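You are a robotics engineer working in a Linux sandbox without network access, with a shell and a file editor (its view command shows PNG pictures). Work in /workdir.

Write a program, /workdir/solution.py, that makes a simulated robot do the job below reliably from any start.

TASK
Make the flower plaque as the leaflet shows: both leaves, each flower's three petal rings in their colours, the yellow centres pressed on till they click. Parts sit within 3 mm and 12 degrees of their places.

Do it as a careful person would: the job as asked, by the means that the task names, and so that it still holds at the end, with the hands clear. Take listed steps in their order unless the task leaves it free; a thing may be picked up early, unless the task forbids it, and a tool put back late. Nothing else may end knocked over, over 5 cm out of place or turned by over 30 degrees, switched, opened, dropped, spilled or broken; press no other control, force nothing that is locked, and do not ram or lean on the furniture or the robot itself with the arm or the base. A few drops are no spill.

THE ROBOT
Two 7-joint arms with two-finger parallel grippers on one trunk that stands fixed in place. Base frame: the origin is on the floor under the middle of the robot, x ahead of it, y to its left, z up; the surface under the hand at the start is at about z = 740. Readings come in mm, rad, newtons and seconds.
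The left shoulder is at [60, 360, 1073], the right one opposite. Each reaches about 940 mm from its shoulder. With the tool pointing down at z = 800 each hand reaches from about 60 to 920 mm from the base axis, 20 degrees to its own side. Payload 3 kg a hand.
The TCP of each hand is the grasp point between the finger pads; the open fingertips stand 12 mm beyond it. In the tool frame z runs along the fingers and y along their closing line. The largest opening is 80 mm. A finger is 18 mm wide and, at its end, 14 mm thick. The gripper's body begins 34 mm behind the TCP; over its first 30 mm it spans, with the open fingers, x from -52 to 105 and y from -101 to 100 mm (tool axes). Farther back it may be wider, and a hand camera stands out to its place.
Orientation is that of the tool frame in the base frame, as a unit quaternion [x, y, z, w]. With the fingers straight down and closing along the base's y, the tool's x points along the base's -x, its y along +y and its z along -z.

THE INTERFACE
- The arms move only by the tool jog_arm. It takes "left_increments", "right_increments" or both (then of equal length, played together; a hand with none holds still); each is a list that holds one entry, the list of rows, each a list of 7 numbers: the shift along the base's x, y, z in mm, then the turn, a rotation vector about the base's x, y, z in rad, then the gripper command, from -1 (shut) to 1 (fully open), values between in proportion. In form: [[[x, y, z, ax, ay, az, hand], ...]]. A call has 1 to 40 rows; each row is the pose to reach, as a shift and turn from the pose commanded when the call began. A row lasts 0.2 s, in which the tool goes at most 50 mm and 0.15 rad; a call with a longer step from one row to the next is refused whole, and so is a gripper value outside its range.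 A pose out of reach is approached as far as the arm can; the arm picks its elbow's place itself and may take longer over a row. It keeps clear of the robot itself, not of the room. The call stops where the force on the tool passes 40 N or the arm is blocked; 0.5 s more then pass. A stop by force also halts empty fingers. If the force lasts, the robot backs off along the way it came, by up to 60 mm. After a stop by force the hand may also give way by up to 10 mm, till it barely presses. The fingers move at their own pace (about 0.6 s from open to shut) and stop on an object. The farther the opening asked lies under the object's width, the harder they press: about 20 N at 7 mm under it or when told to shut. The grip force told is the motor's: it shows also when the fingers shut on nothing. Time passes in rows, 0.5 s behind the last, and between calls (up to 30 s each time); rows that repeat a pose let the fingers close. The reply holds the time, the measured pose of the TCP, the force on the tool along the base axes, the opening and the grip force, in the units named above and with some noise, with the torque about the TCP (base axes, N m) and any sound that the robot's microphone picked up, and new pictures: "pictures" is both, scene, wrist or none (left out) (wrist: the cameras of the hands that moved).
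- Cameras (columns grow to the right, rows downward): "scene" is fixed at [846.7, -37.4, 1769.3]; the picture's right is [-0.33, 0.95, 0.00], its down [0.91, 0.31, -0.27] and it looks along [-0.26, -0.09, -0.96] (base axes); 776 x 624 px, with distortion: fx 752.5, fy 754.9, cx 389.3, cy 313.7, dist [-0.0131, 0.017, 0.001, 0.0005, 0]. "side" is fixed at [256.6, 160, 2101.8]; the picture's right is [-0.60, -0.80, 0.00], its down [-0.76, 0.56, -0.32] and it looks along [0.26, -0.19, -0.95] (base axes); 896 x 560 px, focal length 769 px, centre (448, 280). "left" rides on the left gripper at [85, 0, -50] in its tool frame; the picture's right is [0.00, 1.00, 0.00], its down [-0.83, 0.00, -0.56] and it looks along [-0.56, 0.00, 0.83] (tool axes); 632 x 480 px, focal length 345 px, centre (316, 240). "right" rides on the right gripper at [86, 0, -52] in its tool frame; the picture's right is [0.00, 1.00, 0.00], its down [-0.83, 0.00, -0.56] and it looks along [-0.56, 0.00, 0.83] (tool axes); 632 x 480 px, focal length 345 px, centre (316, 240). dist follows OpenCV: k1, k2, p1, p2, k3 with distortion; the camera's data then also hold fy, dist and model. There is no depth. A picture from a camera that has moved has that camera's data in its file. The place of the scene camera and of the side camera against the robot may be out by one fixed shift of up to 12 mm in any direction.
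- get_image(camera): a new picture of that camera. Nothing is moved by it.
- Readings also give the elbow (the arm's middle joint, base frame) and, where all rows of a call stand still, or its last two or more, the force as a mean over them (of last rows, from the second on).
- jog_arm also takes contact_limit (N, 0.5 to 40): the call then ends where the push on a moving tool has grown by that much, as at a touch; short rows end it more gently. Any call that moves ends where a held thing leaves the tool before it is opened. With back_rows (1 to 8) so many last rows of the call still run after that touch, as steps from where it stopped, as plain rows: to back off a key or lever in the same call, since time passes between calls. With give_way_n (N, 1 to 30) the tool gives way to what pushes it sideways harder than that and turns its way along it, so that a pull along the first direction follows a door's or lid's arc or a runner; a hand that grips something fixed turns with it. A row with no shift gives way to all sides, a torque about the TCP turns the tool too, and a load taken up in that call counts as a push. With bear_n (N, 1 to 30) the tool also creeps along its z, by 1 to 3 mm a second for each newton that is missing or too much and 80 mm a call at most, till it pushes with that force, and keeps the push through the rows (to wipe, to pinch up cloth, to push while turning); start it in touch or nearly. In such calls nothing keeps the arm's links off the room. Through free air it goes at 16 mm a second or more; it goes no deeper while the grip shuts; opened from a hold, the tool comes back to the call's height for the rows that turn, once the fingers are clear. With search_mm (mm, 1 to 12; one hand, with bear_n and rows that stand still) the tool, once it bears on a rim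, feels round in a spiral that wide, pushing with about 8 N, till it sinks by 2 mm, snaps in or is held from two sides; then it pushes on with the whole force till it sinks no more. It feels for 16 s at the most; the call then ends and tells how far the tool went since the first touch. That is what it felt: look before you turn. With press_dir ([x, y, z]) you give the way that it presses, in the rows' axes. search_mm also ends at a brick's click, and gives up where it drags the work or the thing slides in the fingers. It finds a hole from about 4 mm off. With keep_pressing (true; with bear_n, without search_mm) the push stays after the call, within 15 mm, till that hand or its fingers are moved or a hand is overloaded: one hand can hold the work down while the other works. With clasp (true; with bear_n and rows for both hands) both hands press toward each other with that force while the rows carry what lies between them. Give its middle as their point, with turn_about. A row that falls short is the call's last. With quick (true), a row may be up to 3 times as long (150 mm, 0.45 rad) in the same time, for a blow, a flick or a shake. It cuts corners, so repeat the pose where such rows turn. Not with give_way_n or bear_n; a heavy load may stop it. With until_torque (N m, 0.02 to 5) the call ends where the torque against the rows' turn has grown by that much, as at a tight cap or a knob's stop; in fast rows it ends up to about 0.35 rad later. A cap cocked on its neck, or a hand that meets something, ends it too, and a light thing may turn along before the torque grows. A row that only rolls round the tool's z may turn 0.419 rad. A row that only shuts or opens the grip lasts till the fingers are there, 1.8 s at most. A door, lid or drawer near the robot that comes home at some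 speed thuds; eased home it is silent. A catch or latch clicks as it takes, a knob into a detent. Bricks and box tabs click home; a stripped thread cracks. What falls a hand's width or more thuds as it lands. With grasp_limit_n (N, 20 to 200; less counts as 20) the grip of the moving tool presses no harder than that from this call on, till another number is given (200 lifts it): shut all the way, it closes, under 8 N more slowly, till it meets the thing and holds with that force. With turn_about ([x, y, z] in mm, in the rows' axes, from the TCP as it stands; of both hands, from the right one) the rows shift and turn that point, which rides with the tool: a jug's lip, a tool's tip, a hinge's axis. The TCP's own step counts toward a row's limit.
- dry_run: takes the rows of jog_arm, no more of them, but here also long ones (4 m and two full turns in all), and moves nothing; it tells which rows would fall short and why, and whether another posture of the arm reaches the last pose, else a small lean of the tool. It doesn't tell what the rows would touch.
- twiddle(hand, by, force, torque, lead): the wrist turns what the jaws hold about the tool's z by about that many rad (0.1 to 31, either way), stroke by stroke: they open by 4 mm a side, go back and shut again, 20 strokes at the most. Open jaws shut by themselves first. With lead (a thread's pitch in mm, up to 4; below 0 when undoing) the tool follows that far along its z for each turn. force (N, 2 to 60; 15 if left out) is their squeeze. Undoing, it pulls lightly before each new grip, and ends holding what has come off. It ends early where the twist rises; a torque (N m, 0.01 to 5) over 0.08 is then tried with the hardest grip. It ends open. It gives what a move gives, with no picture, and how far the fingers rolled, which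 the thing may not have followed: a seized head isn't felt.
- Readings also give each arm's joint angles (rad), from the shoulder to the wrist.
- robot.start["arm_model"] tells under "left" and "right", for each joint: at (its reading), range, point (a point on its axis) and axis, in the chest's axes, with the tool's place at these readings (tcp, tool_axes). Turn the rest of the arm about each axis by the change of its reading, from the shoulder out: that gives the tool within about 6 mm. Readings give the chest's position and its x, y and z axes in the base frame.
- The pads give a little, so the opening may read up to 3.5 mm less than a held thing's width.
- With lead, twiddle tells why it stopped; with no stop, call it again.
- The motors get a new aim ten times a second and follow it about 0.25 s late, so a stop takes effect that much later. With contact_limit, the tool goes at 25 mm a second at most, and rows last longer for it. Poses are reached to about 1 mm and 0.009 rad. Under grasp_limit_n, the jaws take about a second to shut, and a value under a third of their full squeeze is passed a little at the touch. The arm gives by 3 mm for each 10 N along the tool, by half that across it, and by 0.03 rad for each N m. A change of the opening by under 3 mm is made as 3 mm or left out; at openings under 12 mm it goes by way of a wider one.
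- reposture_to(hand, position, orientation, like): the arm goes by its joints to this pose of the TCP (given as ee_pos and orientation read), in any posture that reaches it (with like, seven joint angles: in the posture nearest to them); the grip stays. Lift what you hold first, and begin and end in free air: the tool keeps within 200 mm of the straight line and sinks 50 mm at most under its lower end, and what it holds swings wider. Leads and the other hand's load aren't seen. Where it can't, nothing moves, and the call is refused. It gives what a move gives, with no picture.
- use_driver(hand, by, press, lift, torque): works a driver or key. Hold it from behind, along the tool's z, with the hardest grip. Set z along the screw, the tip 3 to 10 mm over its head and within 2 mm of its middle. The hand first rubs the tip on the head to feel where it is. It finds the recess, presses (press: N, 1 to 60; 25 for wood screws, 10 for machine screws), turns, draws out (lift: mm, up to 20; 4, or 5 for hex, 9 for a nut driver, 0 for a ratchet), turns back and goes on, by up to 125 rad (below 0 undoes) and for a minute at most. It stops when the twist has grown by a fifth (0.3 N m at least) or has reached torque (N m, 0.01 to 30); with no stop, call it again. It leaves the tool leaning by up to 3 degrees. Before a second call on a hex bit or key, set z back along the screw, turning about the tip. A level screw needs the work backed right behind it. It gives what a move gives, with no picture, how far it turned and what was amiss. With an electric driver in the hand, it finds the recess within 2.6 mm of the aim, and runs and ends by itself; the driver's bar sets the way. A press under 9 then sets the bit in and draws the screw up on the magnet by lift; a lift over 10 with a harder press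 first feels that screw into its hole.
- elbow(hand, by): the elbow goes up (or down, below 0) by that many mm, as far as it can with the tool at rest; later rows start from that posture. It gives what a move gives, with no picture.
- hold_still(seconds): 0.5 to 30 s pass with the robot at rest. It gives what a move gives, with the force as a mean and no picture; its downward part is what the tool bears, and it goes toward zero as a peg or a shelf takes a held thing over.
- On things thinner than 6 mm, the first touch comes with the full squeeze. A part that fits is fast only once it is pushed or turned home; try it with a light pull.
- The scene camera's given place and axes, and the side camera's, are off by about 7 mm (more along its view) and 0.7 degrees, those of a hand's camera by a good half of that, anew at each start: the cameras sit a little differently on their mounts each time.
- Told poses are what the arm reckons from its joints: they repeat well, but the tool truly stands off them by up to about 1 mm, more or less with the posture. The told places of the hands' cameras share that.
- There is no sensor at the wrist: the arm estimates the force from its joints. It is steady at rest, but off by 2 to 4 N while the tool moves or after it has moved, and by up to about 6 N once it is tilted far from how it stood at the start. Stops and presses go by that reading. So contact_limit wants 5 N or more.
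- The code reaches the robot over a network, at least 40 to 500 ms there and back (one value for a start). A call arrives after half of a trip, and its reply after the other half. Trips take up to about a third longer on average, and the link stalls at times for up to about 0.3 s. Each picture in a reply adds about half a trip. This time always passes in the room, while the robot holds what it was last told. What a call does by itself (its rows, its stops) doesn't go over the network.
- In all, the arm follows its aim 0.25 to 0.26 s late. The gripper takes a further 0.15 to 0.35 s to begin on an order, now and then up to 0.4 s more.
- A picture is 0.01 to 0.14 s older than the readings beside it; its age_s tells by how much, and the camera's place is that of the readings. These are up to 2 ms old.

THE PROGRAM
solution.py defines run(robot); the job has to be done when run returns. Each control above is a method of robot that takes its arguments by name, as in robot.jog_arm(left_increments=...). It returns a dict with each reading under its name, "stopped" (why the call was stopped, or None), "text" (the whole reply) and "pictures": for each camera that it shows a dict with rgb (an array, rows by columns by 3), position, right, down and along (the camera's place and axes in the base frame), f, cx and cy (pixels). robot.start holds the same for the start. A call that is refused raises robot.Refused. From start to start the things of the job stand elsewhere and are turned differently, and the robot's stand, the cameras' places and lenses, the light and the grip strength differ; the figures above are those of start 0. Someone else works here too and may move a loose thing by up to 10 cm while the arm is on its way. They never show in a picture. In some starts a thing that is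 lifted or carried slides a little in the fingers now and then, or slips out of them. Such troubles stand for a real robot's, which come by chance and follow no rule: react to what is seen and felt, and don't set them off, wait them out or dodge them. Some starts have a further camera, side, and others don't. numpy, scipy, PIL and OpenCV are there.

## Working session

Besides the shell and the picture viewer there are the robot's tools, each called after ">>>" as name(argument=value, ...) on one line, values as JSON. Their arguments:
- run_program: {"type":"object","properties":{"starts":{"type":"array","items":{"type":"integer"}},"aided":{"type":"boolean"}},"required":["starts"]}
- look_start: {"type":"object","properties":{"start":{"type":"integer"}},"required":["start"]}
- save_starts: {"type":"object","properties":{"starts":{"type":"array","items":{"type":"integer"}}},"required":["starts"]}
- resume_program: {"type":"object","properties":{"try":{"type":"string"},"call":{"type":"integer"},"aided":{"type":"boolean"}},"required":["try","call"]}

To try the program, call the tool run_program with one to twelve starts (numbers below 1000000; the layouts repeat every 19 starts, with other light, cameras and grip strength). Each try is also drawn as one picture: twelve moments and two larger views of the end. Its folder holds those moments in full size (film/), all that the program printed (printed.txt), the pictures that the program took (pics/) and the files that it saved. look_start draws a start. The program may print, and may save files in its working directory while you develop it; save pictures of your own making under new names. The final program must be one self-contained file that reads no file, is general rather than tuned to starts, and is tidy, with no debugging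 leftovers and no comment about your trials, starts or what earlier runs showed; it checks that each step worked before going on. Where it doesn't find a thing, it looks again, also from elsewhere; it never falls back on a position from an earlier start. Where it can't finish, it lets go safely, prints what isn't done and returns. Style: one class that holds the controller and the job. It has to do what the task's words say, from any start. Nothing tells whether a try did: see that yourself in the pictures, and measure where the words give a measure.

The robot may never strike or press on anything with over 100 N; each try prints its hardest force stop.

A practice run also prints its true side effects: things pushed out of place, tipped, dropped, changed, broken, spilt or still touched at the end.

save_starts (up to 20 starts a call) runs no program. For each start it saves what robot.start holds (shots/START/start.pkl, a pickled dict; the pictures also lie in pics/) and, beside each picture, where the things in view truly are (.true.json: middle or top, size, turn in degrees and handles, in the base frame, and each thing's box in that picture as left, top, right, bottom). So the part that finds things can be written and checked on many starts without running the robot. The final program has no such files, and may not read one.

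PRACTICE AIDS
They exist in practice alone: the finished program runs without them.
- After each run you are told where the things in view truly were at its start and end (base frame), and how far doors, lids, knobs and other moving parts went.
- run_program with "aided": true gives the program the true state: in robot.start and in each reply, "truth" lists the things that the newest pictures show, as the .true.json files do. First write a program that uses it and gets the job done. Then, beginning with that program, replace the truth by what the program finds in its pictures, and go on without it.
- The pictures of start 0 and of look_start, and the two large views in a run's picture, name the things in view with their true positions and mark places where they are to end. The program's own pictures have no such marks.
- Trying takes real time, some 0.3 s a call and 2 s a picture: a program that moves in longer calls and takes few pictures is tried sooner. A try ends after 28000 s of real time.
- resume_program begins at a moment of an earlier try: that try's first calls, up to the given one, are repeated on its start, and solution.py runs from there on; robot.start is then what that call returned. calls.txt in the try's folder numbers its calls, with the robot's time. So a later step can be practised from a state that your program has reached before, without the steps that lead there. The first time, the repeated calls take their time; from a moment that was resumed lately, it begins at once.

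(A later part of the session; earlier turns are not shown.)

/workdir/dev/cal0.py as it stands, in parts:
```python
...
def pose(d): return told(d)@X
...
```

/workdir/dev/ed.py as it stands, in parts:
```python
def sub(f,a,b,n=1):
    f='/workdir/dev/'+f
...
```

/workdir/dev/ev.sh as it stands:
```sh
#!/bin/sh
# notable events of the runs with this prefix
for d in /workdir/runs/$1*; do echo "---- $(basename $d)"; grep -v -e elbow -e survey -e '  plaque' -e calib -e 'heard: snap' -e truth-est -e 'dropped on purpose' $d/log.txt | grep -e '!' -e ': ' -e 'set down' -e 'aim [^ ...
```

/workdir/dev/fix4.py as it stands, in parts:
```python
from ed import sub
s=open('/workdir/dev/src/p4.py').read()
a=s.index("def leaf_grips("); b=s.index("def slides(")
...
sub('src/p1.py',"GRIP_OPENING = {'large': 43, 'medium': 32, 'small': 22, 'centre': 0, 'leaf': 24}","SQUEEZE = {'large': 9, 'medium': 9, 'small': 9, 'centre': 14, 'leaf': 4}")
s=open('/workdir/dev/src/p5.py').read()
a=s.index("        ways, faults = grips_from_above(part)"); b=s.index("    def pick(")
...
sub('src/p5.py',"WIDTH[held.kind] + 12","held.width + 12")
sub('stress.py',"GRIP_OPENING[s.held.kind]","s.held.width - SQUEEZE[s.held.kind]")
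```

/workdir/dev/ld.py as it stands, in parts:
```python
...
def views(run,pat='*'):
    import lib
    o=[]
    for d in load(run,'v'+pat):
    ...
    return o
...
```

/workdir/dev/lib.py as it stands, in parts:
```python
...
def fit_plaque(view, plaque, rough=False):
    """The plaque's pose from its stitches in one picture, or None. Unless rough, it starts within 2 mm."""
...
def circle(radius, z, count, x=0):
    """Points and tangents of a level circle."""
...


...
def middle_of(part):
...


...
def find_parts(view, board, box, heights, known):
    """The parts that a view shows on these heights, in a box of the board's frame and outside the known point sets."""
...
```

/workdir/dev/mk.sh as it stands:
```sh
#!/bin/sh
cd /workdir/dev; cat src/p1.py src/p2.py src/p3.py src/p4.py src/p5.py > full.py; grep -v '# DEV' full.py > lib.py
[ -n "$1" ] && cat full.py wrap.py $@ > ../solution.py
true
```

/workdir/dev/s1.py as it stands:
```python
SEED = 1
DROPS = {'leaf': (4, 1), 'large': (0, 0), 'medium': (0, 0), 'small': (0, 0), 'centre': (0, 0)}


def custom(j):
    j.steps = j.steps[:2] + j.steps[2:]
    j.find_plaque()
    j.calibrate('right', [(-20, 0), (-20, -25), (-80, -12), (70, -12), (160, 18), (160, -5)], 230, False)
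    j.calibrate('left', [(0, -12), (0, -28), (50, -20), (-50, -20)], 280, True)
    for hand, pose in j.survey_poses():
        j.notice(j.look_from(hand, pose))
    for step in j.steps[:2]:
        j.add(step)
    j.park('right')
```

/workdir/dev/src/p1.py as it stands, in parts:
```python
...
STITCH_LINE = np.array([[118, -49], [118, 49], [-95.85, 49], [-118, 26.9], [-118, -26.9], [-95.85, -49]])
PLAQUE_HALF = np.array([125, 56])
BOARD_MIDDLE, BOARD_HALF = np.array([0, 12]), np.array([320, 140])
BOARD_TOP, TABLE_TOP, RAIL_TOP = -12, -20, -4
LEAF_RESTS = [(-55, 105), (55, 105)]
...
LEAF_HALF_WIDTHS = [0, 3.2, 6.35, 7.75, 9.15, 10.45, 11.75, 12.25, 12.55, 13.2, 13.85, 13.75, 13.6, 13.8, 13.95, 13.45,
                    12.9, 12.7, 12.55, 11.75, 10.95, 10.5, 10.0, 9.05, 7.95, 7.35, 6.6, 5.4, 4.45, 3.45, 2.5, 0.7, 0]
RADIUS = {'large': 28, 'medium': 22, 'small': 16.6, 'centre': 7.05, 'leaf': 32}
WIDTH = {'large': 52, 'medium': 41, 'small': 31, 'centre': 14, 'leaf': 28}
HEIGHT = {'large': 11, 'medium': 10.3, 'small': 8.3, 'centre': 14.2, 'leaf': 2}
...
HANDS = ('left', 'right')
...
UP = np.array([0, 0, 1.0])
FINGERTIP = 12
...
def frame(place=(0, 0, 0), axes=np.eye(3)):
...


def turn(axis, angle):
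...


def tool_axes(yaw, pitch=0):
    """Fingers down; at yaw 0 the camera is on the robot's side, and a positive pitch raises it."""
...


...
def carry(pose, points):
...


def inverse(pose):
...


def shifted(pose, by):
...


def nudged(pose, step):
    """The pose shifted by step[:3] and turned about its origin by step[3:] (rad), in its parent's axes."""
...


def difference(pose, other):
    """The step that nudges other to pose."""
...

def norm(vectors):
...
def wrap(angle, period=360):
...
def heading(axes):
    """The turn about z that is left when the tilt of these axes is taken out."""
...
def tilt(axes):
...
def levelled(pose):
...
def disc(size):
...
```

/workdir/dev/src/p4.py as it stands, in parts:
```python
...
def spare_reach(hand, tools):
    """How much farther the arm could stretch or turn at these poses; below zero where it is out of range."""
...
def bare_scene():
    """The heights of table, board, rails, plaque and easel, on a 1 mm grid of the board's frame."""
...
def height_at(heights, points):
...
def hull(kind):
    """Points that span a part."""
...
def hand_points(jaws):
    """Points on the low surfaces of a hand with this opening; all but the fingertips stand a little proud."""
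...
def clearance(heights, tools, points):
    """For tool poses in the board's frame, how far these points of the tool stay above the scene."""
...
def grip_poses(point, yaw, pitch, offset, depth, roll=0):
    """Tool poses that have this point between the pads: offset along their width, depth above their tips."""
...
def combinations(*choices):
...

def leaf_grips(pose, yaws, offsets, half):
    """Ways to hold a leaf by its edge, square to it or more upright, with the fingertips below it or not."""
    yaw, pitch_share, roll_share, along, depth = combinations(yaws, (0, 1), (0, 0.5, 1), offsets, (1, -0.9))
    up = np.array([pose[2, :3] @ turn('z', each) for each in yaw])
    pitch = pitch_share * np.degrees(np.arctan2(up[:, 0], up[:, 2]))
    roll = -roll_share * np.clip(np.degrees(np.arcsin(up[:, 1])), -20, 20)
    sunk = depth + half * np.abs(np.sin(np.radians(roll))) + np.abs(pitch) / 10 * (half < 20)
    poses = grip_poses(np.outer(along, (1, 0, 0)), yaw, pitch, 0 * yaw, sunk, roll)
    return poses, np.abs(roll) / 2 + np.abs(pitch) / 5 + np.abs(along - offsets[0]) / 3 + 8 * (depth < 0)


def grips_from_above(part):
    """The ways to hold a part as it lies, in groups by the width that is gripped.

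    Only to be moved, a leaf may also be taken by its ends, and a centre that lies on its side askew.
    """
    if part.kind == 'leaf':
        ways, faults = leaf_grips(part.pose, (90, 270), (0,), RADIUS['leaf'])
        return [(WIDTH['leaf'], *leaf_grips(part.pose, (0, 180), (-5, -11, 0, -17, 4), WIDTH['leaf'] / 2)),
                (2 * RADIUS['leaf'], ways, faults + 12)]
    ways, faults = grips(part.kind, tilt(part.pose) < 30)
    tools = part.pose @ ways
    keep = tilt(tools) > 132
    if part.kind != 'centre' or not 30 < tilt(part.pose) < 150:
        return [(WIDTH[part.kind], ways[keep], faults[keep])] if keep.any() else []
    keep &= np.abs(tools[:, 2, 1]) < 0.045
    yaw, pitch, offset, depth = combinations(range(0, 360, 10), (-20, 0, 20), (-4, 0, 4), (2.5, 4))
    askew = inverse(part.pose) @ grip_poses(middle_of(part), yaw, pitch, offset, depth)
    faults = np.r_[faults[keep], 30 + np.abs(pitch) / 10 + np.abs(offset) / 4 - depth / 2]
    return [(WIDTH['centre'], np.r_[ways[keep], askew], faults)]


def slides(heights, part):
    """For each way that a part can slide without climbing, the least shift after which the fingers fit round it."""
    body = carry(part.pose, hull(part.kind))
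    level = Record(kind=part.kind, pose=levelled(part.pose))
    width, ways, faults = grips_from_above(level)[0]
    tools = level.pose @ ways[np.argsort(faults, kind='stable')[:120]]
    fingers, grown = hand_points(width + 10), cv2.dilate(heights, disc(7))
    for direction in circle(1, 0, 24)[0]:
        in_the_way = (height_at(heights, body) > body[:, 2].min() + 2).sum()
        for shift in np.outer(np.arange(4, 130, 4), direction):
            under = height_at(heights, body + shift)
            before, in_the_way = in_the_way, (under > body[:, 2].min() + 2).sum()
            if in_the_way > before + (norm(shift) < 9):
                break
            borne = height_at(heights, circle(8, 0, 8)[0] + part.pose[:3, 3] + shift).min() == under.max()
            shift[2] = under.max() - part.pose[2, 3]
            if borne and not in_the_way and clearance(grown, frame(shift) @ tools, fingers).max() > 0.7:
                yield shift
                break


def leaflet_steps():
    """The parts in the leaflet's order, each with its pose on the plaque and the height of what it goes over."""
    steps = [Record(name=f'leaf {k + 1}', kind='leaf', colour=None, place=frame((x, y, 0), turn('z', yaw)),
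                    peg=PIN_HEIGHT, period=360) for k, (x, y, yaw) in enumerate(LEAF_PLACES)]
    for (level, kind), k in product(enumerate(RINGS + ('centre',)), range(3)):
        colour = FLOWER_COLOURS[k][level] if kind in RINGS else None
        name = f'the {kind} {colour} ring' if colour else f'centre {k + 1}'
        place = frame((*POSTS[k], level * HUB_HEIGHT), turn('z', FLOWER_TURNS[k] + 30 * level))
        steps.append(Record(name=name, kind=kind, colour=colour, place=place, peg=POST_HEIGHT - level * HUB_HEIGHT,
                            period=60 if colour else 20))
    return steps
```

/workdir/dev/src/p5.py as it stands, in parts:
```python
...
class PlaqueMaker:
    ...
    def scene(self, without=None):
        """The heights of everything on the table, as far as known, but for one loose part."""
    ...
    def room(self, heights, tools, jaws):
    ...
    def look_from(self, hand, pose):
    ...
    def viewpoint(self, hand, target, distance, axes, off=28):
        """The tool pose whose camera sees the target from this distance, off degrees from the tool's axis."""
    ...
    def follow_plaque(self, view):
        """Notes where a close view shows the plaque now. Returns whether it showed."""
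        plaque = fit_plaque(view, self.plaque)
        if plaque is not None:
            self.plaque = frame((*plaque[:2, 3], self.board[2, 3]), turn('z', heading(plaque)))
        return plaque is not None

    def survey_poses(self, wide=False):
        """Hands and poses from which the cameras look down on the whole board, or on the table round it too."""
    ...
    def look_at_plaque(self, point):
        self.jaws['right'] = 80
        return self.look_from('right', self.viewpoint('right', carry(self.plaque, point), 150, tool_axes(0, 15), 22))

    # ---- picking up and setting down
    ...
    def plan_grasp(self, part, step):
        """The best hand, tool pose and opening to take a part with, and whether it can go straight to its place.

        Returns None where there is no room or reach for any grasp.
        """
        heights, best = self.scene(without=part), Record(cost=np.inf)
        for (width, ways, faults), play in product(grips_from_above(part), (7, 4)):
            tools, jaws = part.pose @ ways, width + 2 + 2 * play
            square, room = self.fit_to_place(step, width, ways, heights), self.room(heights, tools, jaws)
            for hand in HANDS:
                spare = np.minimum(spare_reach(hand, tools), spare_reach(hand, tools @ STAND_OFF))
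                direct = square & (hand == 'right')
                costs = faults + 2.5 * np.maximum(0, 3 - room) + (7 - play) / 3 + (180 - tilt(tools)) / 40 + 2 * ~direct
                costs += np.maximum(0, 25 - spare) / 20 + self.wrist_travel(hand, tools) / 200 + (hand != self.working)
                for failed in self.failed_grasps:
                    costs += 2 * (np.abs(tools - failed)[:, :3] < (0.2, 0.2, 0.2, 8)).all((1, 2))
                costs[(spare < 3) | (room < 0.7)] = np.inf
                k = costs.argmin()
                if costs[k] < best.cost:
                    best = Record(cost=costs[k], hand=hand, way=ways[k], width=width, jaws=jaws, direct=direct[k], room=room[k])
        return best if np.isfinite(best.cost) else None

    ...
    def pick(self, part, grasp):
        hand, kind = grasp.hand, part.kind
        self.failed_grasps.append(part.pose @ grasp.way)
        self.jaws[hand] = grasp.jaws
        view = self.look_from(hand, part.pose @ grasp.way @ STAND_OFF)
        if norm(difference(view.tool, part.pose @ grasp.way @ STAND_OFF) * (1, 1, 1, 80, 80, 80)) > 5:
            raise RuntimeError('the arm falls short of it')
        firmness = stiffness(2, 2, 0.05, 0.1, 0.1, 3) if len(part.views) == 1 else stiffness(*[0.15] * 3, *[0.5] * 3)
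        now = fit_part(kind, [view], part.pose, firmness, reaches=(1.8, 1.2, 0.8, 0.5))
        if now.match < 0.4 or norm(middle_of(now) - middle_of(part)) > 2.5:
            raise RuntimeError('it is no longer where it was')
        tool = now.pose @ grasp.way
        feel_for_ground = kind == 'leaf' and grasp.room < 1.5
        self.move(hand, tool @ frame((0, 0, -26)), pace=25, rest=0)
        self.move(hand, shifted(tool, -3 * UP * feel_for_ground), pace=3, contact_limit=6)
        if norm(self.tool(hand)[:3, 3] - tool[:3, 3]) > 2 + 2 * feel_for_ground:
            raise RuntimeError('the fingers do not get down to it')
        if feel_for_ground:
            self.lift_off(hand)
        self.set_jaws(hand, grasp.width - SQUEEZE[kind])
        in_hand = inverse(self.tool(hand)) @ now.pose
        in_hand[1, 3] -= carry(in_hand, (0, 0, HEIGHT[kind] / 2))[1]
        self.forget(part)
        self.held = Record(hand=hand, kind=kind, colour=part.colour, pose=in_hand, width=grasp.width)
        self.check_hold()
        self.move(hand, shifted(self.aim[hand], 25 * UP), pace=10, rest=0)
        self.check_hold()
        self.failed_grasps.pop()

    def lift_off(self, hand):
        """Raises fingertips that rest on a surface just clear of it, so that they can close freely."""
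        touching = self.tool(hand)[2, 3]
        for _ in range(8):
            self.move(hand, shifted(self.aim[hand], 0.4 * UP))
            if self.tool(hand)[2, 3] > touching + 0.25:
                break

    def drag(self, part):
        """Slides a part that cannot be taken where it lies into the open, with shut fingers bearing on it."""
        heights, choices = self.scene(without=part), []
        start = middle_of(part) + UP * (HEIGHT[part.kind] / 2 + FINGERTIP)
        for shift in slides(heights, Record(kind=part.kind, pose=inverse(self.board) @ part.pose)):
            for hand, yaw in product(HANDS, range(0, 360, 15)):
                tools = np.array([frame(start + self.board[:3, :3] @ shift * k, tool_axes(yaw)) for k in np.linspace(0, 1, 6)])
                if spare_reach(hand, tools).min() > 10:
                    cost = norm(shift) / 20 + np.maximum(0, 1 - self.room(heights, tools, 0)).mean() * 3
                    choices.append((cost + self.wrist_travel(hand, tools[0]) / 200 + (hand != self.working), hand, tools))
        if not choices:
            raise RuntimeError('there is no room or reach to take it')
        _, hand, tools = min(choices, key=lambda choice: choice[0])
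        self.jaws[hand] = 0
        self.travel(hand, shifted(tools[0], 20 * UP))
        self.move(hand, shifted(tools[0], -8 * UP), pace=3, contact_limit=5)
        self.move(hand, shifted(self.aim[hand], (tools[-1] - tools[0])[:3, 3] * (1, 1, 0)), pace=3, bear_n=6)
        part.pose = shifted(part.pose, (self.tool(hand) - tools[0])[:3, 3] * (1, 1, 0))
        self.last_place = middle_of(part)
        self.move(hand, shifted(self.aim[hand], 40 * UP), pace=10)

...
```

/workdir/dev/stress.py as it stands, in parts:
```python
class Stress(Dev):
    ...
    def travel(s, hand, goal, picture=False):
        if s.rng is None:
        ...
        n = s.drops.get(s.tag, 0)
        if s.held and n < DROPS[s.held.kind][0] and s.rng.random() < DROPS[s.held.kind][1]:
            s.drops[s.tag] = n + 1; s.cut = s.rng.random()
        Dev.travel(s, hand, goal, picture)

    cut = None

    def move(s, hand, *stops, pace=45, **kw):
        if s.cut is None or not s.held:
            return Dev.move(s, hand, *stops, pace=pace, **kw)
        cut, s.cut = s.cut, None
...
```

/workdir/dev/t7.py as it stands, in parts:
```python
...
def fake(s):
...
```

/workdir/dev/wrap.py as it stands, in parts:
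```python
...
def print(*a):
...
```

```bash
cd /workdir/dev; sed -i 's#for d in /workdir/runs/$1\*; do#for f in /workdir/runs/$1*/log.txt; do d=$(dirname $f);#' ev.sh; cat > fix5.py <<'E'
from ed import sub
s=open('/workdir/dev/src/p5.py').read()
a=s.index("    def lift_off("); b=s.index("    def drag(")
open('/workdir/dev/src/p5.py','w').write(s[:a]+s[b:])
sub('src/p5.py','''        if feel_for_ground:
            self.lift_off(hand)
''','')
sub('src/p5.py',"shifted(tool, -3 * UP * feel_for_ground), pace=3, contact_limit=6)","shifted(tool, -6 * UP * feel_for_ground), pace=3, contact_limit=6)")
sub('src/p5.py',"product(grips_from_above(part), (7, 4))","product(grips_from_above(part), (7, 4, 2))")
sub('src/p5.py',"+ (7 - play) / 3 +","+ (7 - play) ** 2 / 9 +")
s=open('/workdir/dev/src/p4.py').read()
a=s.index("def slides("); b=s.index("def leaflet_steps(")
s=s[:a]+'''def slides(heights, part):
    """Level shifts that a part can make without climbing, each with whether the fingers fit round it afterwards."""
    middle = middle_of(part)
    body = np.concatenate([middle + (carry(part.pose, hull(part.kind)) - middle) * share for share in (1, 0.65, 0.3)])
    level = Record(kind=part.kind, pose=levelled(part.pose))
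    width, ways, faults = grips_from_above(level)[0]
    tools = level.pose @ ways[np.argsort(faults, kind='stable')[:120]]
    walls, grown = cv2.erode(heights, disc(5)), cv2.dilate(heights, disc(7))
    for direction in circle(1, 0, 36)[0]:
        for shift in np.outer(np.arange(4, 130, 4), direction):
            if (height_at(walls, body + shift) > body[:, 2] + 3).sum() > (height_at(walls, body) > body[:, 2] + 3).sum():
                break
            ground = height_at(heights, body + shift).max()
            borne = height_at(heights, circle(8, 0, 8)[0] + middle + shift).min() == ground
            landed = frame(shift + UP * (ground - part.pose[2, 3])) @ tools
            free = borne and clearance(grown, landed, hand_points(width + 10)).max() > 0.7
            if norm(shift) > 10:
                yield shift, free
                if free:
                    break


'''+s[b:]
a=s.index("def leaf_grips("); b=s.index("def grips_from_above(")
s=s[:a]+'''def leaf_grips(pose, yaws, middle, offsets, half):
    """Ways to hold a leaf by its edge, square to it or more upright, with the fingertips below it or not."""
    yaw, pitch_share, roll_share, offset, depth = combinations(yaws, (0, 1), (0, 0.5, 1), offsets, (1, -0.9))
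    up = np.array([pose[2, :3] @ turn('z', each) for each in yaw])
    pitch = pitch_share * np.degrees(np.arctan2(up[:, 0], up[:, 2]))
    roll = -roll_share * np.clip(np.degrees(np.arcsin(up[:, 1])), -20, 20)
    sunk = depth + half * np.abs(np.sin(np.radians(roll))) + np.abs(pitch) / 10 * (half < 20)
    poses = grip_poses((middle, 0, 0), yaw, pitch, offset * np.where(yaw < 180, 1, -1), sunk, roll)
    return poses, np.abs(roll) / 2 + np.abs(pitch) / 5 + np.abs(offset) / 3 + 8 * (depth < 0)


'''+s[b:]
open('/workdir/dev/src/p4.py','w').write(s)
sub('src/p4.py',"leaf_grips(part.pose, (90, 270), (0,), RADIUS['leaf'])","leaf_grips(part.pose, (90, 270), 0, (0, -3, 3, -5.5, 5.5), RADIUS['leaf'])")
sub('src/p4.py',"leaf_grips(part.pose, (0, 180), (-5, -11, 0, -17, 4), WIDTH['leaf'] / 2)","leaf_grips(part.pose, (0, 180), -5, (0, -6, 5, -12, 9), WIDTH['leaf'] / 2)")
s=open('/workdir/dev/src/p5.py').read()
a=s.index("        heights, choices = self.scene(without=part), []\n        start ="); b=s.index("        self.jaws[hand] = 0\n        self.travel")
s=s[:a]+'''        heights, choices = self.scene(without=part), []
        start = middle_of(part) + UP * (HEIGHT[part.kind] / 2 + FINGERTIP)
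        for shift, free in slides(heights, Record(kind=part.kind, pose=inverse(self.board) @ part.pose)):
            paths = np.array([[frame(start + self.board[:3, :3] @ shift * k, tool_axes(yaw)) for k in np.linspace(0, 1, 5)]
                              for yaw in range(0, 360, 30)])
            costs = 3 * np.maximum(0, 1 - self.room(heights, paths, 0)).mean(1)
            costs += norm(shift) / 20 if free else 15 + abs(norm(shift) - 30) / 10
            for hand in HANDS:
                total = np.where(spare_reach(hand, paths).min(1) > 10, costs + (hand != self.working), np.inf)
                choices.append((total.min(), hand, paths[total.argmin()]))
        cost, hand, tools = min(choices, key=lambda choice: choice[0], default=(np.inf, None, None))
        if np.isinf(cost):
            raise RuntimeError('there is no room or reach to take it')
'''+s[b:]
open('/workdir/dev/src/p5.py','w').write(s)
sub('src/p5.py','''        self.jaws['right'] = 80
        return self.look_from('right', self.viewpoint('right', carry(self.plaque, point), 150, tool_axes(0, 15), 22))
''','''        poses = [self.viewpoint('right', carry(self.plaque, point), 150, tool_axes(0, pitch), 22) for pitch in (15, 5, -5)]
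        self.jaws['right'] = 80
        return self.look_from('right', max(poses, key=lambda pose: min(spare_reach('right', pose), 15)))
''')
E
python3 fix5.py; ./mk.sh; cat > t8.py <<'E'
from t7 import *
class Stop(Exception): pass
def plan(j,leaf):
    g=j.plan_grasp(leaf,j.steps[0])
    if g: return f'grasp w{g.width} j{g.jaws} c{g.cost:.0f}'
    S=list(slides(j.scene(without=leaf),Record(kind='leaf',pose=inverse(j.board)@leaf.pose)))
    return f'drag {len(S)} free {[np.round(s[:2]).tolist() for s,f in S if f][:3]}'
for s in (3,4):
    j=fake(s); leaf=[p for p in j.loose if p.kind=='leaf'][1]
    v=views(f'013_start{s}','04[3-4]*')[0]; P=[p for p in find_parts(v,v.board,((20,100),(110,110)),bare_scene(),[]) if p.kind=='leaf']
    P=max(P,key=lambda p:tilt(p.pose))
    for name,P in dict(real=inverse(v.board)@P.pose,between=frame((55,100,-12),turn('z',90)),channel=frame((20,70,-12)),lean=frame((20,68,-6),turn('x',-25))).items():
        leaf.pose=j.board@P; t0=time.time()
        print(s,name,P[:3,3],plan(j,leaf),round(time.time()-t0,1))
E
python3 t8.py
```

```text
3 real [22.334 81.624 -7.409] grasp w64 j70 c33 0.1
3 between [ 55. 100. -12.] drag 22 free [[0.0, 36.0]] 0.2
3 channel [ 20.  70. -12.] grasp w64 j80 c27 0.1
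3 lean [20. 68. -6.] grasp w64 j80 c19 0.1
4 real [ 56.986 114.25   -8.485] drag 68 free [[3.0, 20.0], [0.0, 12.0], [-3.0, 16.0]] 0.2
4 between [ 55. 100. -12.] drag 22 free [[0.0, 36.0]] 0.2
4 channel [ 20.  70. -12.] grasp w64 j80 c27 0.1
4 lean [20. 68. -6.] grasp w64 j80 c19 0.1
```

```bash
cd /workdir/dev; python3 - <<'E'
from ed import sub
sub('src/p4.py',"""            if norm(shift) > 10:
                yield shift, free
                if free:
                    break
""","""            if norm(shift) > 10 and free:
                yield shift, True
                break
            if 10 < norm(shift) < 34:
                yield shift, False
""")
sub('src/p5.py',"else 15 + abs(norm(shift) - 30) / 10","else 18 - norm(shift) / 10")
sub('stress.py',"""            s.drops[s.tag] = n + 1; s.cut = s.rng.random()
""","""            s.drops[s.tag] = n + 1; s.cut = s.rng.random()
            if s.held.kind == 'leaf' and n < ODD:
                u = 55 if s.tag == 'leaf 1' else -55
                while True:
                    g = frame(carry(s.board, (u + s.rng.uniform(-12, 12), s.rng.uniform(85, 115), 25)), tool_axes(heading(s.board) + s.rng.choice([90, 270]) + s.rng.normal() * 12))
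                    if spare_reach(hand, g) > 5: break
                goal = g; s.cut = 0.99
""")
E
sed -i 's/^SEED = 1/SEED = 2; ODD = 2/; s/(4, 1)/(3, 1)/' s1.py; ./mk.sh stress.py s1.py
```

```text
(no output)
```

>>> run_program(starts=[0,4,7,8], aided=true)

```text
start 0: the program ran to its end; ended at 648 s after 212 calls; force stops 1, the hardest at 40 N; side effects: none; picture: runs/014_start0/film.png
truly, at the start (base frame, mm): die-cut leaf middle [768.0, -75.0, 757.0], turned -87.0 degrees; die-cut leaf middle [768.0, -185.0, 757.0], turned -94.0 degrees; large pink petal ring middle [676.0, -397.0, 754.0], turned -3.0 degrees; large cream petal ring middle [763.0, 155.0, 754.0], turned -6.0 degrees; large purple petal ring middle [726.0, 41.0, 754.0], turned 172.0 degrees; medium cream petal ring middle [529.0, -85.0, 750.0], turned 110.0 degrees; medium purple petal ring middle [642.0, -322.0, 753.0], turned 55.0 degrees; medium pink petal ring middle [785.0, -396.0, 753.0], turned -58.0 degrees; small purple petal ring middle [814.0, -270.0, 752.0], turned 113.0 degrees; small pink petal ring middle [526.0, 42.0, 746.0], turned 160.0 degrees; small cream petal ring middle [608.0, -402.0, 752.0], turned -4.0 degrees; flower centre middle [577.0, -273.0, 755.0], turned -2.0 degrees; flower centre middle [547.0, 166.0, 755.0], turned -32.0 degrees; flower centre middle [619.0, 75.0, 755.0], turned -161.0 degrees; tag-shaped plaque middle [663.0, -130.0, 765.0], turned -90.0 degrees; flower project board middle [675.0, -130.0, 748.0], turned -90.0 degrees
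truly, at the end (base frame, mm): die-cut leaf middle [784.0, -73.0, 749.0], turned -174.0 degrees; die-cut leaf middle [694.0, -77.0, 761.0], turned 75.0 degrees; large pink petal ring middle [676.0, -398.0, 754.0], turned -3.0 degrees; large cream petal ring middle [763.0, 154.0, 754.0], turned -6.0 degrees; large purple petal ring middle [726.0, 41.0, 754.0], turned 172.0 degrees; medium cream petal ring middle [529.0, -86.0, 750.0], turned 109.0 degrees; medium purple petal ring middle [642.0, -323.0, 753.0], turned 55.0 degrees; medium pink petal ring middle [785.0, -397.0, 753.0], turned -58.0 degrees; small purple petal ring middle [814.0, -271.0, 752.0], turned 113.0 degrees; small pink petal ring middle [525.0, 41.0, 746.0], turned 157.0 degrees; small cream petal ring middle [608.0, -403.0, 752.0], turned -4.0 degrees; flower centre middle [577.0, -274.0, 755.0], turned -2.0 degrees; flower centre middle [547.0, 165.0, 755.0], turned -32.0 degrees; flower centre middle [619.0, 74.0, 755.0], turned -161.0 degrees; flower project board middle [675.0, -131.0, 748.0], turned -90.0 degrees; tag-shaped plaque middle [663.0, -131.0, 765.0], turned -90.0 degrees
Traceback (most recent call last):
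  File "solution.py", line 1528, in run
    globals().get('custom', Stress.make)(j)
    ~~~~~~~~~~~~~~~~~~~~~~~~~~~~~~~~~~~~^^^
  File "solution.py", line 1545, in custom
    j.add(step)
    ~~~~~^^^^^^
  File "solution.py", line 1434, in add
    PlaqueMaker.add(s, step)
    ~~~~~~~~~~~~~~~^^^^^^^^^
  File "solution.py", line 1329, in add
    raise RuntimeError('it failed time after time')
RuntimeError: it failed time after time

steps done 1 real 677 cpu 38

start 4: the program ran to its end; ended at 410 s after 141 calls; force stops 1, the hardest at 40 N; side effects: none; picture: runs/014_start4/film.png
truly, at the start (base frame, mm): die-cut leaf middle [818.0, -75.0, 757.0], turned -87.0 degrees; die-cut leaf middle [818.0, -185.0, 757.0], turned -94.0 degrees; large pink petal ring middle [844.0, -416.0, 754.0], turned 116.0 degrees; large cream petal ring middle [633.0, 75.0, 754.0], turned -88.0 degrees; large purple petal ring middle [822.0, 13.0, 754.0], turned -136.0 degrees; medium cream petal ring middle [590.0, -15.0, 753.0], turned 93.0 degrees; medium purple petal ring middle [574.0, -348.0, 747.0], turned -92.0 degrees; medium pink petal ring middle [684.0, -463.0, 746.0], turned -18.0 degrees; small purple petal ring middle [820.0, -260.0, 752.0], turned -117.0 degrees; small pink petal ring middle [805.0, 177.0, 752.0], turned -48.0 degrees; small cream petal ring middle [663.0, -325.0, 752.0], turned 29.0 degrees; flower centre middle [759.0, 139.0, 755.0], turned -169.0 degrees; flower centre middle [623.0, -421.0, 755.0], turned -104.0 degrees; flower centre middle [572.0, -227.0, 747.0], turned -99.0 degrees; tag-shaped plaque middle [713.0, -130.0, 765.0], turned -90.0 degrees; flower project board middle [725.0, -130.0, 748.0], turned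 -90.0 degrees
truly, at the end (base frame, mm): die-cut leaf middle [818.0, -76.0, 757.0], turned -87.0 degrees; die-cut leaf middle [818.0, -188.0, 749.0], turned -11.0 degrees; large pink petal ring middle [844.0, -417.0, 754.0], turned 116.0 degrees; large cream petal ring middle [633.0, 74.0, 754.0], turned -88.0 degrees; large purple petal ring middle [822.0, 11.0, 754.0], turned -136.0 degrees; medium cream petal ring middle [590.0, -16.0, 753.0], turned 93.0 degrees; medium purple petal ring middle [573.0, -348.0, 747.0], turned -93.0 degrees; medium pink petal ring middle [684.0, -464.0, 746.0], turned -16.0 degrees; small purple petal ring middle [820.0, -261.0, 752.0], turned -117.0 degrees; small pink petal ring middle [805.0, 176.0, 752.0], turned -48.0 degrees; small cream petal ring middle [663.0, -326.0, 752.0], turned 29.0 degrees; flower centre middle [759.0, 138.0, 755.0], turned -169.0 degrees; flower centre middle [623.0, -422.0, 755.0], turned -104.0 degrees; flower centre middle [572.0, -227.0, 747.0], turned -99.0 degrees; flower project board middle [725.0, -131.0, 748.0], turned -90.0 degrees; tag-shaped plaque middle [713.0, -131.0, 765.0], turned -90.0 degrees
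Traceback (most recent call last):
  File "solution.py", line 1528, in run
    globals().get('custom', Stress.make)(j)
    ~~~~~~~~~~~~~~~~~~~~~~~~~~~~~~~~~~~~^^^
  File "solution.py", line 1545, in custom
    j.add(step)
    ~~~~~^^^^^^
  File "solution.py", line 1434, in add
    PlaqueMaker.add(s, step)
    ~~~~~~~~~~~~~~~^^^^^^^^^
  File "solution.py", line 1329, in add
    raise RuntimeError('it failed time after time')
RuntimeError: it failed time after time

steps done 0 real 451 cpu 36

start 7: the program ran to its end; ended at 759 s after 294 calls; force stops 0; side effects: none; picture: runs/014_start7/film.png
truly, at the start (base frame, mm): die-cut leaf middle [768.0, -75.0, 757.0], turned -87.0 degrees; die-cut leaf middle [768.0, -185.0, 757.0], turned -94.0 degrees; large pink petal ring middle [562.0, -290.0, 754.0], turned 86.0 degrees; large cream petal ring middle [669.0, 111.0, 754.0], turned 153.0 degrees; large purple petal ring middle [782.0, 79.0, 754.0], turned -98.0 degrees; medium cream petal ring middle [583.0, 162.0, 753.0], turned 152.0 degrees; medium purple petal ring middle [623.0, -426.0, 753.0], turned -90.0 degrees; medium pink petal ring middle [714.0, -406.0, 753.0], turned -146.0 degrees; small purple petal ring middle [775.0, -284.0, 752.0], turned -86.0 degrees; small pink petal ring middle [688.0, 37.0, 752.0], turned 131.0 degrees; small cream petal ring middle [522.0, -137.0, 745.0], turned -80.0 degrees; flower centre middle [580.0, -9.0, 755.0], turned -56.0 degrees; flower centre middle [604.0, -347.0, 755.0], turned 47.0 degrees; flower centre middle [540.0, -3.0, 755.0], turned 65.0 degrees; tag-shaped plaque middle [663.0, -130.0, 765.0], turned -90.0 degrees; flower project board middle [675.0, -130.0, 748.0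], turned -90.0 degrees
truly, at the end (base frame, mm): die-cut leaf middle [698.0, -76.0, 761.0], turned 75.0 degrees; die-cut leaf middle [771.0, -76.0, 749.0], turned 173.0 degrees; large pink petal ring middle [567.0, -291.0, 754.0], turned 85.0 degrees; large cream petal ring middle [674.0, 110.0, 754.0], turned 153.0 degrees; large purple petal ring middle [787.0, 78.0, 754.0], turned -98.0 degrees; medium cream petal ring middle [588.0, 161.0, 753.0], turned 152.0 degrees; medium purple petal ring middle [627.0, -427.0, 753.0], turned -90.0 degrees; medium pink petal ring middle [718.0, -407.0, 753.0], turned -146.0 degrees; small purple petal ring middle [780.0, -285.0, 752.0], turned -86.0 degrees; small pink petal ring middle [693.0, 36.0, 752.0], turned 131.0 degrees; small cream petal ring middle [522.0, -137.0, 744.0], turned -81.0 degrees; flower centre middle [585.0, -10.0, 755.0], turned -56.0 degrees; flower centre middle [608.0, -348.0, 755.0], turned 47.0 degrees; flower centre middle [545.0, -4.0, 755.0], turned 65.0 degrees; flower project board middle [680.0, -131.0, 748.0], turned -90.0 degrees; tag-shaped plaque middle [668.0, -131.0, 765.0], turned -90.0 degrees
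Traceback (most recent call last):
  File "solution.py", line 1528, in run
    globals().get('custom', Stress.make)(j)
    ~~~~~~~~~~~~~~~~~~~~~~~~~~~~~~~~~~~~^^^
  File "solution.py", line 1545, in custom
    j.add(step)
    ~~~~~^^^^^^
  File "solution.py", line 1434, in add
    PlaqueMaker.add(s, step)
    ~~~~~~~~~~~~~~~^^^^^^^^^
  File "solution.py", line 1329, in add
    raise RuntimeError('it failed time after time')
RuntimeError: it failed time after time

steps done 1 real 820 cpu 75

start 8: the program ran to its end; ended at 690 s after 224 calls; force stops 2, the hardest at 40 N; side effects: none; picture: runs/014_start8/film.png
truly, at the start (base frame, mm): die-cut leaf middle [768.0, -125.0, 757.0], turned -87.0 degrees; die-cut leaf middle [768.0, -235.0, 757.0], turned -94.0 degrees; large pink petal ring middle [549.0, -185.0, 754.0], turned 69.0 degrees; large cream petal ring middle [556.0, -85.0, 754.0], turned 25.0 degrees; large purple petal ring middle [786.0, 16.0, 754.0], turned -83.0 degrees; medium cream petal ring middle [521.0, 43.0, 746.0], turned -139.0 degrees; medium purple petal ring middle [745.0, -455.0, 753.0], turned 34.0 degrees; medium pink petal ring middle [548.0, -506.0, 750.0], turned 17.0 degrees; small purple petal ring middle [751.0, -388.0, 752.0], turned -87.0 degrees; small pink petal ring middle [612.0, 128.0, 752.0], turned 114.0 degrees; small cream petal ring middle [609.0, -355.0, 752.0], turned -51.0 degrees; flower centre middle [596.0, 15.0, 755.0], turned 139.0 degrees; flower centre middle [557.0, -275.0, 755.0], turned -123.0 degrees; flower centre middle [764.0, -533.0, 747.0], turned 158.0 degrees; tag-shaped plaque middle [663.0, -180.0, 765.0], turned -90.0 degrees; flower project board middle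 [675.0, -180.0, 748.0], turned -90.0 degrees
truly, at the end (base frame, mm): die-cut leaf middle [631.0, -197.0, 761.0], turned 98.0 degrees; die-cut leaf middle [694.0, -128.0, 761.0], turned 75.0 degrees; large pink petal ring middle [549.0, -186.0, 754.0], turned 69.0 degrees; large cream petal ring middle [556.0, -86.0, 754.0], turned 25.0 degrees; large purple petal ring middle [786.0, 15.0, 754.0], turned -83.0 degrees; medium cream petal ring middle [521.0, 42.0, 746.0], turned -140.0 degrees; medium purple petal ring middle [745.0, -456.0, 753.0], turned 34.0 degrees; medium pink petal ring middle [547.0, -509.0, 749.0], turned 17.0 degrees; small purple petal ring middle [751.0, -389.0, 752.0], turned -87.0 degrees; small pink petal ring middle [612.0, 127.0, 752.0], turned 114.0 degrees; small cream petal ring middle [609.0, -356.0, 752.0], turned -51.0 degrees; flower centre middle [596.0, 14.0, 755.0], turned 138.0 degrees; flower centre middle [557.0, -276.0, 755.0], turned -123.0 degrees; flower centre middle [764.0, -533.0, 747.0], turned 158.0 degrees
steps done 2 real 725 cpu 44
```

```bash
cd /workdir/dev; for s in 0 4 7; do ./ev.sh 014_start$s 200 "-e inspect -e grasp" | grep -v -e 'inspect None' -e 'set down' | sed 's/inspect leaf None//;s/direct //;s/^\[[0-9]*s //' | awk '!seen[substr($0,10,22)]++' | head -24 | cut -c1-100; done
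```

```text
---- 014_start0
c27 v21]  [ 767.86 -185.04 757.01] yaw -93.9 tilt 0.0 m 0.85 nv 1
c27 v21] grasp right cost 2.2 True room 6.8 jaws 44 lean 0 rel 0 wrist -153 spare 9
c36 v22] ! DROP [ 44.63 106.88 24.89]
c41 v24]  [ 775.06 -175.15 753.68] yaw -2.1 tilt 19.7 m 0.92 nv 2
c41 v24] ! no grasp [ 45.49 112.03 -6.33]
c45 v24] ! dragged by [26.64 -9.35 0. ]
c48 v27]  [ 777.76 -182.09 749. ] yaw -0.1 tilt 0.0 m 0.94 nv 1
c48 v27] ! no grasp [ 52.43 114.73 -11. ]
c52 v27] ! dragged by [23.64 -3.61 0. ]
c53 v28]  [ 797.55 -185.25 749. ] yaw -0.0 tilt 0.0 m 0.95 nv 1
c53 v28] grasp right cost 16.3 True room 0.9 jaws 44 lean 0 rel 0 wrist -58 spare 37
c61 v29] ! DROP [51.01 98.27 25.69]
c65 v30]  [ 766.59 -182.82 749. ] yaw -10.0 tilt 0.0 m 0.90 nv 1
c65 v30] ! no grasp [ 53.14 103.55 -11. ]
c69 v30] ! dragged by [39.51 0.42 0. ]
c70 v31]  [ 792.45 -182.82 749. ] yaw -9.0 tilt 0.0 m 0.90 nv 1
c70 v31] ! no grasp [ 53.18 129.41 -11. ]
c74 v31] ! dragged by [11.05 -3.48 0. ]
c75 v32]  [ 801.32 -185.03 749.01] yaw -8.7 tilt 0.0 m 0.94 nv 1
c83 v33] ! DROP [-57.81 32.06 32.19]
c90 v37]  [ 718.58 -103.24 761.01] yaw 55.8 tilt 0.0 m 0.86 nv 1
c90 v37] grasp right cost 17.6 True room 0.9 jaws 44 lean 0 rel 0 wrist -10 spare 107
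c102 v41]  [768.13 -74.77 757.01] yaw -86.9 tilt 0.0 m 0.94 nv 1
---- 014_start4
c29 v21]  [ 817.82 -183.82 757.3 ] yaw -94.3 tilt 0.0 m 0.96 nv 1
c29 v21] grasp right cost 2.2 True room 5.1 jaws 44 lean 0 rel 0 wrist -153 spare 9
c38 v22] ! DROP [66.03 96.96 24.3 ]
c43 v24]  [ 815.13 -193.01 754.4 ] yaw -9.4 tilt 20.5 m 0.87 nv 2
c43 v24] ! no grasp [ 63.91 102.69 -5.9 ]
c49 v24] ! dragged by [-14.73 12.91 0. ]
c51 v26]  [ 809.37 -186.16 753.74] yaw -5.8 tilt 16.4 m 0.68 nv 2
c51 v26] ! no grasp [57.08 96.89 -6.57]
c56 v26] ! dragged by [19.73 1.06 0. ]
c57 v27]  [ 826.23 -186.38 749.3 ] yaw -9.7 tilt 0.0 m 0.90 nv 1
c57 v27] ! no grasp [ 57.22 113.75 -11. ]
c61 v27] ! dragged by [-25.73 -0.22 0. ]
c62 v28]  [ 807.31 -185.86 749.3 ] yaw -9.6 tilt 0.0 m 0.87 nv 1
c62 v28] ! no grasp [ 56.8 94.83 -11. ]
c66 v28] ! dragged by [19.59 -0.24 0. ]
c67 v29]  [ 820.1 -186.09 749.3 ] yaw -9.4 tilt 0.0 m 0.93 nv 1
c67 v29] ! no grasp [ 56.96 107.62 -11. ]
c71 v29] ! dragged by [-17.5 2.59 0. ]
c72 v30]  [ 804.71 -183.22 749.3 ] yaw -10.0 tilt 0.0 m 0.91 nv 1
c72 v30] ! no grasp [ 54.17 92.21 -11. ]
c76 v30] ! dragged by [24.69 0.42 0. ]
c77 v31]  [ 823.41 -183.71 749.3 ] yaw -9.4 tilt 0.0 m 0.95 nv 1
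c77 v31] ! no grasp [ 54.56 110.92 -11. ]
---- 014_start7
c28 v21]  [ 767.45 -186.36 757.24] yaw -94.3 tilt 0.0 m 0.89 nv 1
c28 v21] grasp right cost 2.2 True room 6.8 jaws 44 lean 0 rel 0 wrist -153 spare 9
c37 v22] ! DROP [ 45.01 109.99 25.56]
c42 v24]  [ 775.86 -176.36 754.57] yaw 7.5 tilt 20.1 m 0.78 nv 2
c42 v24] ! no grasp [ 44.15 113.54 -5.67]
c46 v24] ! dragged by [27.04 -9.54 0. ]
c50 v28]  [ 780.99 -181.75 749.46] yaw 9.5 tilt 0.5 m 0.77 nv 2
c50 v28] ! no grasp [ 49.5 118.71 -10.78]
c54 v28] ! dragged by [23.81 -3.85 0. ]
c56 v30]  [ 784.54 -182.74 749.24] yaw 9.5 tilt 0.0 m 0.93 nv 1
c56 v30] ! no grasp [ 50.46 122.26 -11. ]
c60 v30] ! dragged by [19.86 -3.06 0. ]
c62 v32]  [ 786.17 -183.03 749.24] yaw 9.7 tilt 0.0 m 0.93 nv 1
c62 v32] ! no grasp [ 50.74 123.9 -11. ]
c67 v32] ! dragged by [16.43 0.23 0. ]
c69 v34]  [ 787.73 -182.49 749.24] yaw 9.6 tilt 0.0 m 0.93 nv 1
c69 v34] ! no grasp [ 50.19 125.46 -11. ]
c73 v34] ! dragged by [14.97 -4.61 0. ]
c74 v35]  [ 798.31 -185.42 749.24] yaw 9.6 tilt 0.0 m 0.94 nv 1
c74 v35] ! no grasp [ 53.05 136.05 -11. ]
c78 v35] ! dragged by [-29.81 0.22 0. ]
c79 v36]  [ 777.27 -184.96 749.24] yaw 10.6 tilt 0.0 m 0.94 nv 1
c79 v36] ! no grasp [ 52.74 115.01 -11. ]
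```

```bash
cd /workdir/dev; grep -h -B2 'limit at 40' /workdir/runs/014*/log.txt | cut -c1-140 | sed 's/the force on the tool passed its limit at//;s/(the readings are from//;s/  */ /g'; cat > fix6.py <<'E'
from ed import sub
sub('src/p4.py','''    Only to be moved, a leaf may also be taken by its ends, and a centre that lies on its side askew.
    """
    if part.kind == 'leaf':
        ways, faults = leaf_grips(part.pose, (90, 270), 0, (0, -3, 3, -5.5, 5.5), RADIUS['leaf'])
        return [(WIDTH['leaf'], *leaf_grips(part.pose, (0, 180), -5, (0, -6, 5, -12, 9), WIDTH['leaf'] / 2)),
                (2 * RADIUS['leaf'], ways, faults + 12)]
''','''    Only to be moved, a leaf may also be taken near one end or lengthwise, and a centre on its side askew.
    """
    if part.kind == 'leaf':
        groups = [leaf_grips(part.pose, WIDTH['leaf'], (0, 180), -5, (0, -6, 5, -12, 9), 0),
                  leaf_grips(part.pose, 2 * RADIUS['leaf'], (90, 270), 0, (0, -3, 3, -5.5, 5.5), 12)]
        for x in -33, -30, -27, -23, 10, 15, 20, 24, 28, 31:
            width = 2 * np.interp(x - 9 * np.sign(x), np.arange(-32, 33, 2), LEAF_HALF_WIDTHS)
            groups.append(leaf_grips(part.pose, width, (0, 8, 172, 180, 188, 352), x, (0,), abs(x + 5) / 2.5))
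        return groups
''')
sub('src/p4.py',"def leaf_grips(pose, yaws, middle, offsets, half):","def leaf_grips(pose, width, yaws, middle, offsets, fault):")
sub('src/p4.py',"    sunk = depth + half * np.abs(np.sin(np.radians(roll))) + np.abs(pitch) / 10 * (half < 20)\n","    sunk = depth + width / 2 * np.abs(np.sin(np.radians(roll))) + np.abs(pitch) / 10 * (width < 30)\n")
sub('src/p4.py',"offset * np.where(yaw < 180, 1, -1), sunk, roll)\n    return poses, np.abs(roll) / 2 + np.abs(pitch) / 5 + np.abs(offset) / 3 + 8 * (depth < 0)",
 "offset * np.where(yaw < 180, 1, -1), sunk, roll)\n    return width, poses, fault + np.abs([roll / 2, pitch / 5, offset / 3, wrap(yaw, 90) / 4]).sum(0) + 8 * (depth < 0)")
sub('src/p5.py',"(tools[-1] - tools[0])[:3, 3] * (1, 1, 0)), pace=3, bear_n=6)","(tools[-1] - tools[0])[:3, 3] * (1.4, 1.4, 0)), pace=3, bear_n=4)")
sub('src/p5.py','''            self.plaque = frame((*plaque[:2, 3], self.board[2, 3]), turn('z', heading(plaque)))
''','''            self.plaque = frame((*plaque[:2, 3], self.board[2, 3]), turn('z', heading(plaque)))
            apart = difference(self.plaque, self.board)
            self.board = nudged(self.board, apart - np.clip(apart, -PLAQUE_PLAY, PLAQUE_PLAY))
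''')
sub('src/p5.py','''        plaque = fit_plaque(view, self.plaque)
        if plaque is not None:
            self.plaque = frame((*''','''        plaque = fit_plaque(view, self.plaque)
        if plaque is not None:
            self.plaque = frame((*''')
sub('src/p1.py',"PLAQUE_HALF = np.array([125, 56])\n","PLAQUE_HALF = np.array([125, 56])\nPLAQUE_PLAY = np.array([1.5, 1.5, 0, 0, 0, np.radians(0.8)])\n")
E
python3 fix6.py; ./mk.sh; cat > t8.py <<'E'
from t7 import *
from collections import Counter
rng=np.random.default_rng(0)
for s in (3,4,14):
    j=fake(s); leaf=[p for p in j.loose if p.kind=='leaf'][1]; out=[]
    for k in range(24):
        y=rng.uniform(89,135); a=rng.choice([90,270])+rng.uniform(-10,10)
        leaf.pose=j.board@frame((55+rng.uniform(-2,2),y,-12),turn('z',a)); t0=time.time()
        g=j.plan_grasp(leaf,j.steps[0]); out.append(f'{g.width:.0f}' if g else f'NONE({y:.0f},{a:.0f})')
    print(s,*out,round(time.time()-t0,2))
E
python3 t8.py
```

```text
[463s c148 v52] ! no grasp [-54.56 101.43 -11. ]
[466s c150 v52] ! row 10 (right hand): contact [] [764.8, -75.2, 762.1] [-0.2, -0.1, 0.2] 0.0
[469s c151 v52] ! row 4 (right hand): 40 N [] [769.6, -75.3, 762.3] [-
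--
[400s c137 v43] ! no grasp [ 56.2 109.41 -11. ]
[404s c139 v43] ! row 9 (right hand): contact [] [822.1, -185.0, 762.4] [0.1, -0.3, -0.2] 0.0
[407s c140 v43] ! row 5 (right hand): 40 N [] [816.0, -184.5, 762.7] [
--
[395s c125 v43] ! no grasp [-55.69 120.17 -11. ]
[398s c127 v43] ! row 9 (right hand): contact [] [783.8, -126.6, 761.9] [-1.5, 0.7, 0.5] 0.0
[401s c128 v43] ! row 4 (right hand): 40 N [] [789.7, -126.0, 761.8] [
--
[618s c197 v63] ! no grasp [-57.57 110.86 -11. ]
[622s c199 v63] ! row 9 (right hand): contact [] [774.8, -123.8, 761.8] [-0.6, 1.1, 1.2] 0.0
[624s c200 v63] ! row 6 (right hand): 40 N [] [786.7, -124.2, 761.7] [
3 26 24 26 20 26 22 26 18 26 17 18 18 26 NONE(99,92) 24 20 22 18 26 26 26 24 28 24 0.33
4 NONE(108,94) 17 NONE(134,277) NONE(133,83) NONE(130,90) NONE(126,278) NONE(114,279) NONE(123,92) NONE(122,95) NONE(132,81) 20 NONE(115,85) NONE(130,82) NONE(116,91) NONE(115,88) NONE(118,99) NONE(114,97) NONE(108,278) NONE(127,277) 18 11 NONE(129,261) NONE(109,100) 18 0.31
14 26 11 24 28 NONE(95,94) 18 26 26 20 NONE(104,264) 14 20 14 26 22 17 28 26 22 24 22 28 26 28 0.32
```

```bash
cd /workdir/dev; cat > s2.py <<'E'
SEED = 3; ODD = 1
DROPS = {'leaf': (2, 0.7), 'large': (1, 0.7), 'medium': (1, 0.7), 'small': (1, 0.7), 'centre': (2, 0.8)}
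E
./mk.sh stress.py s2.py
```

```text
(no output)
```

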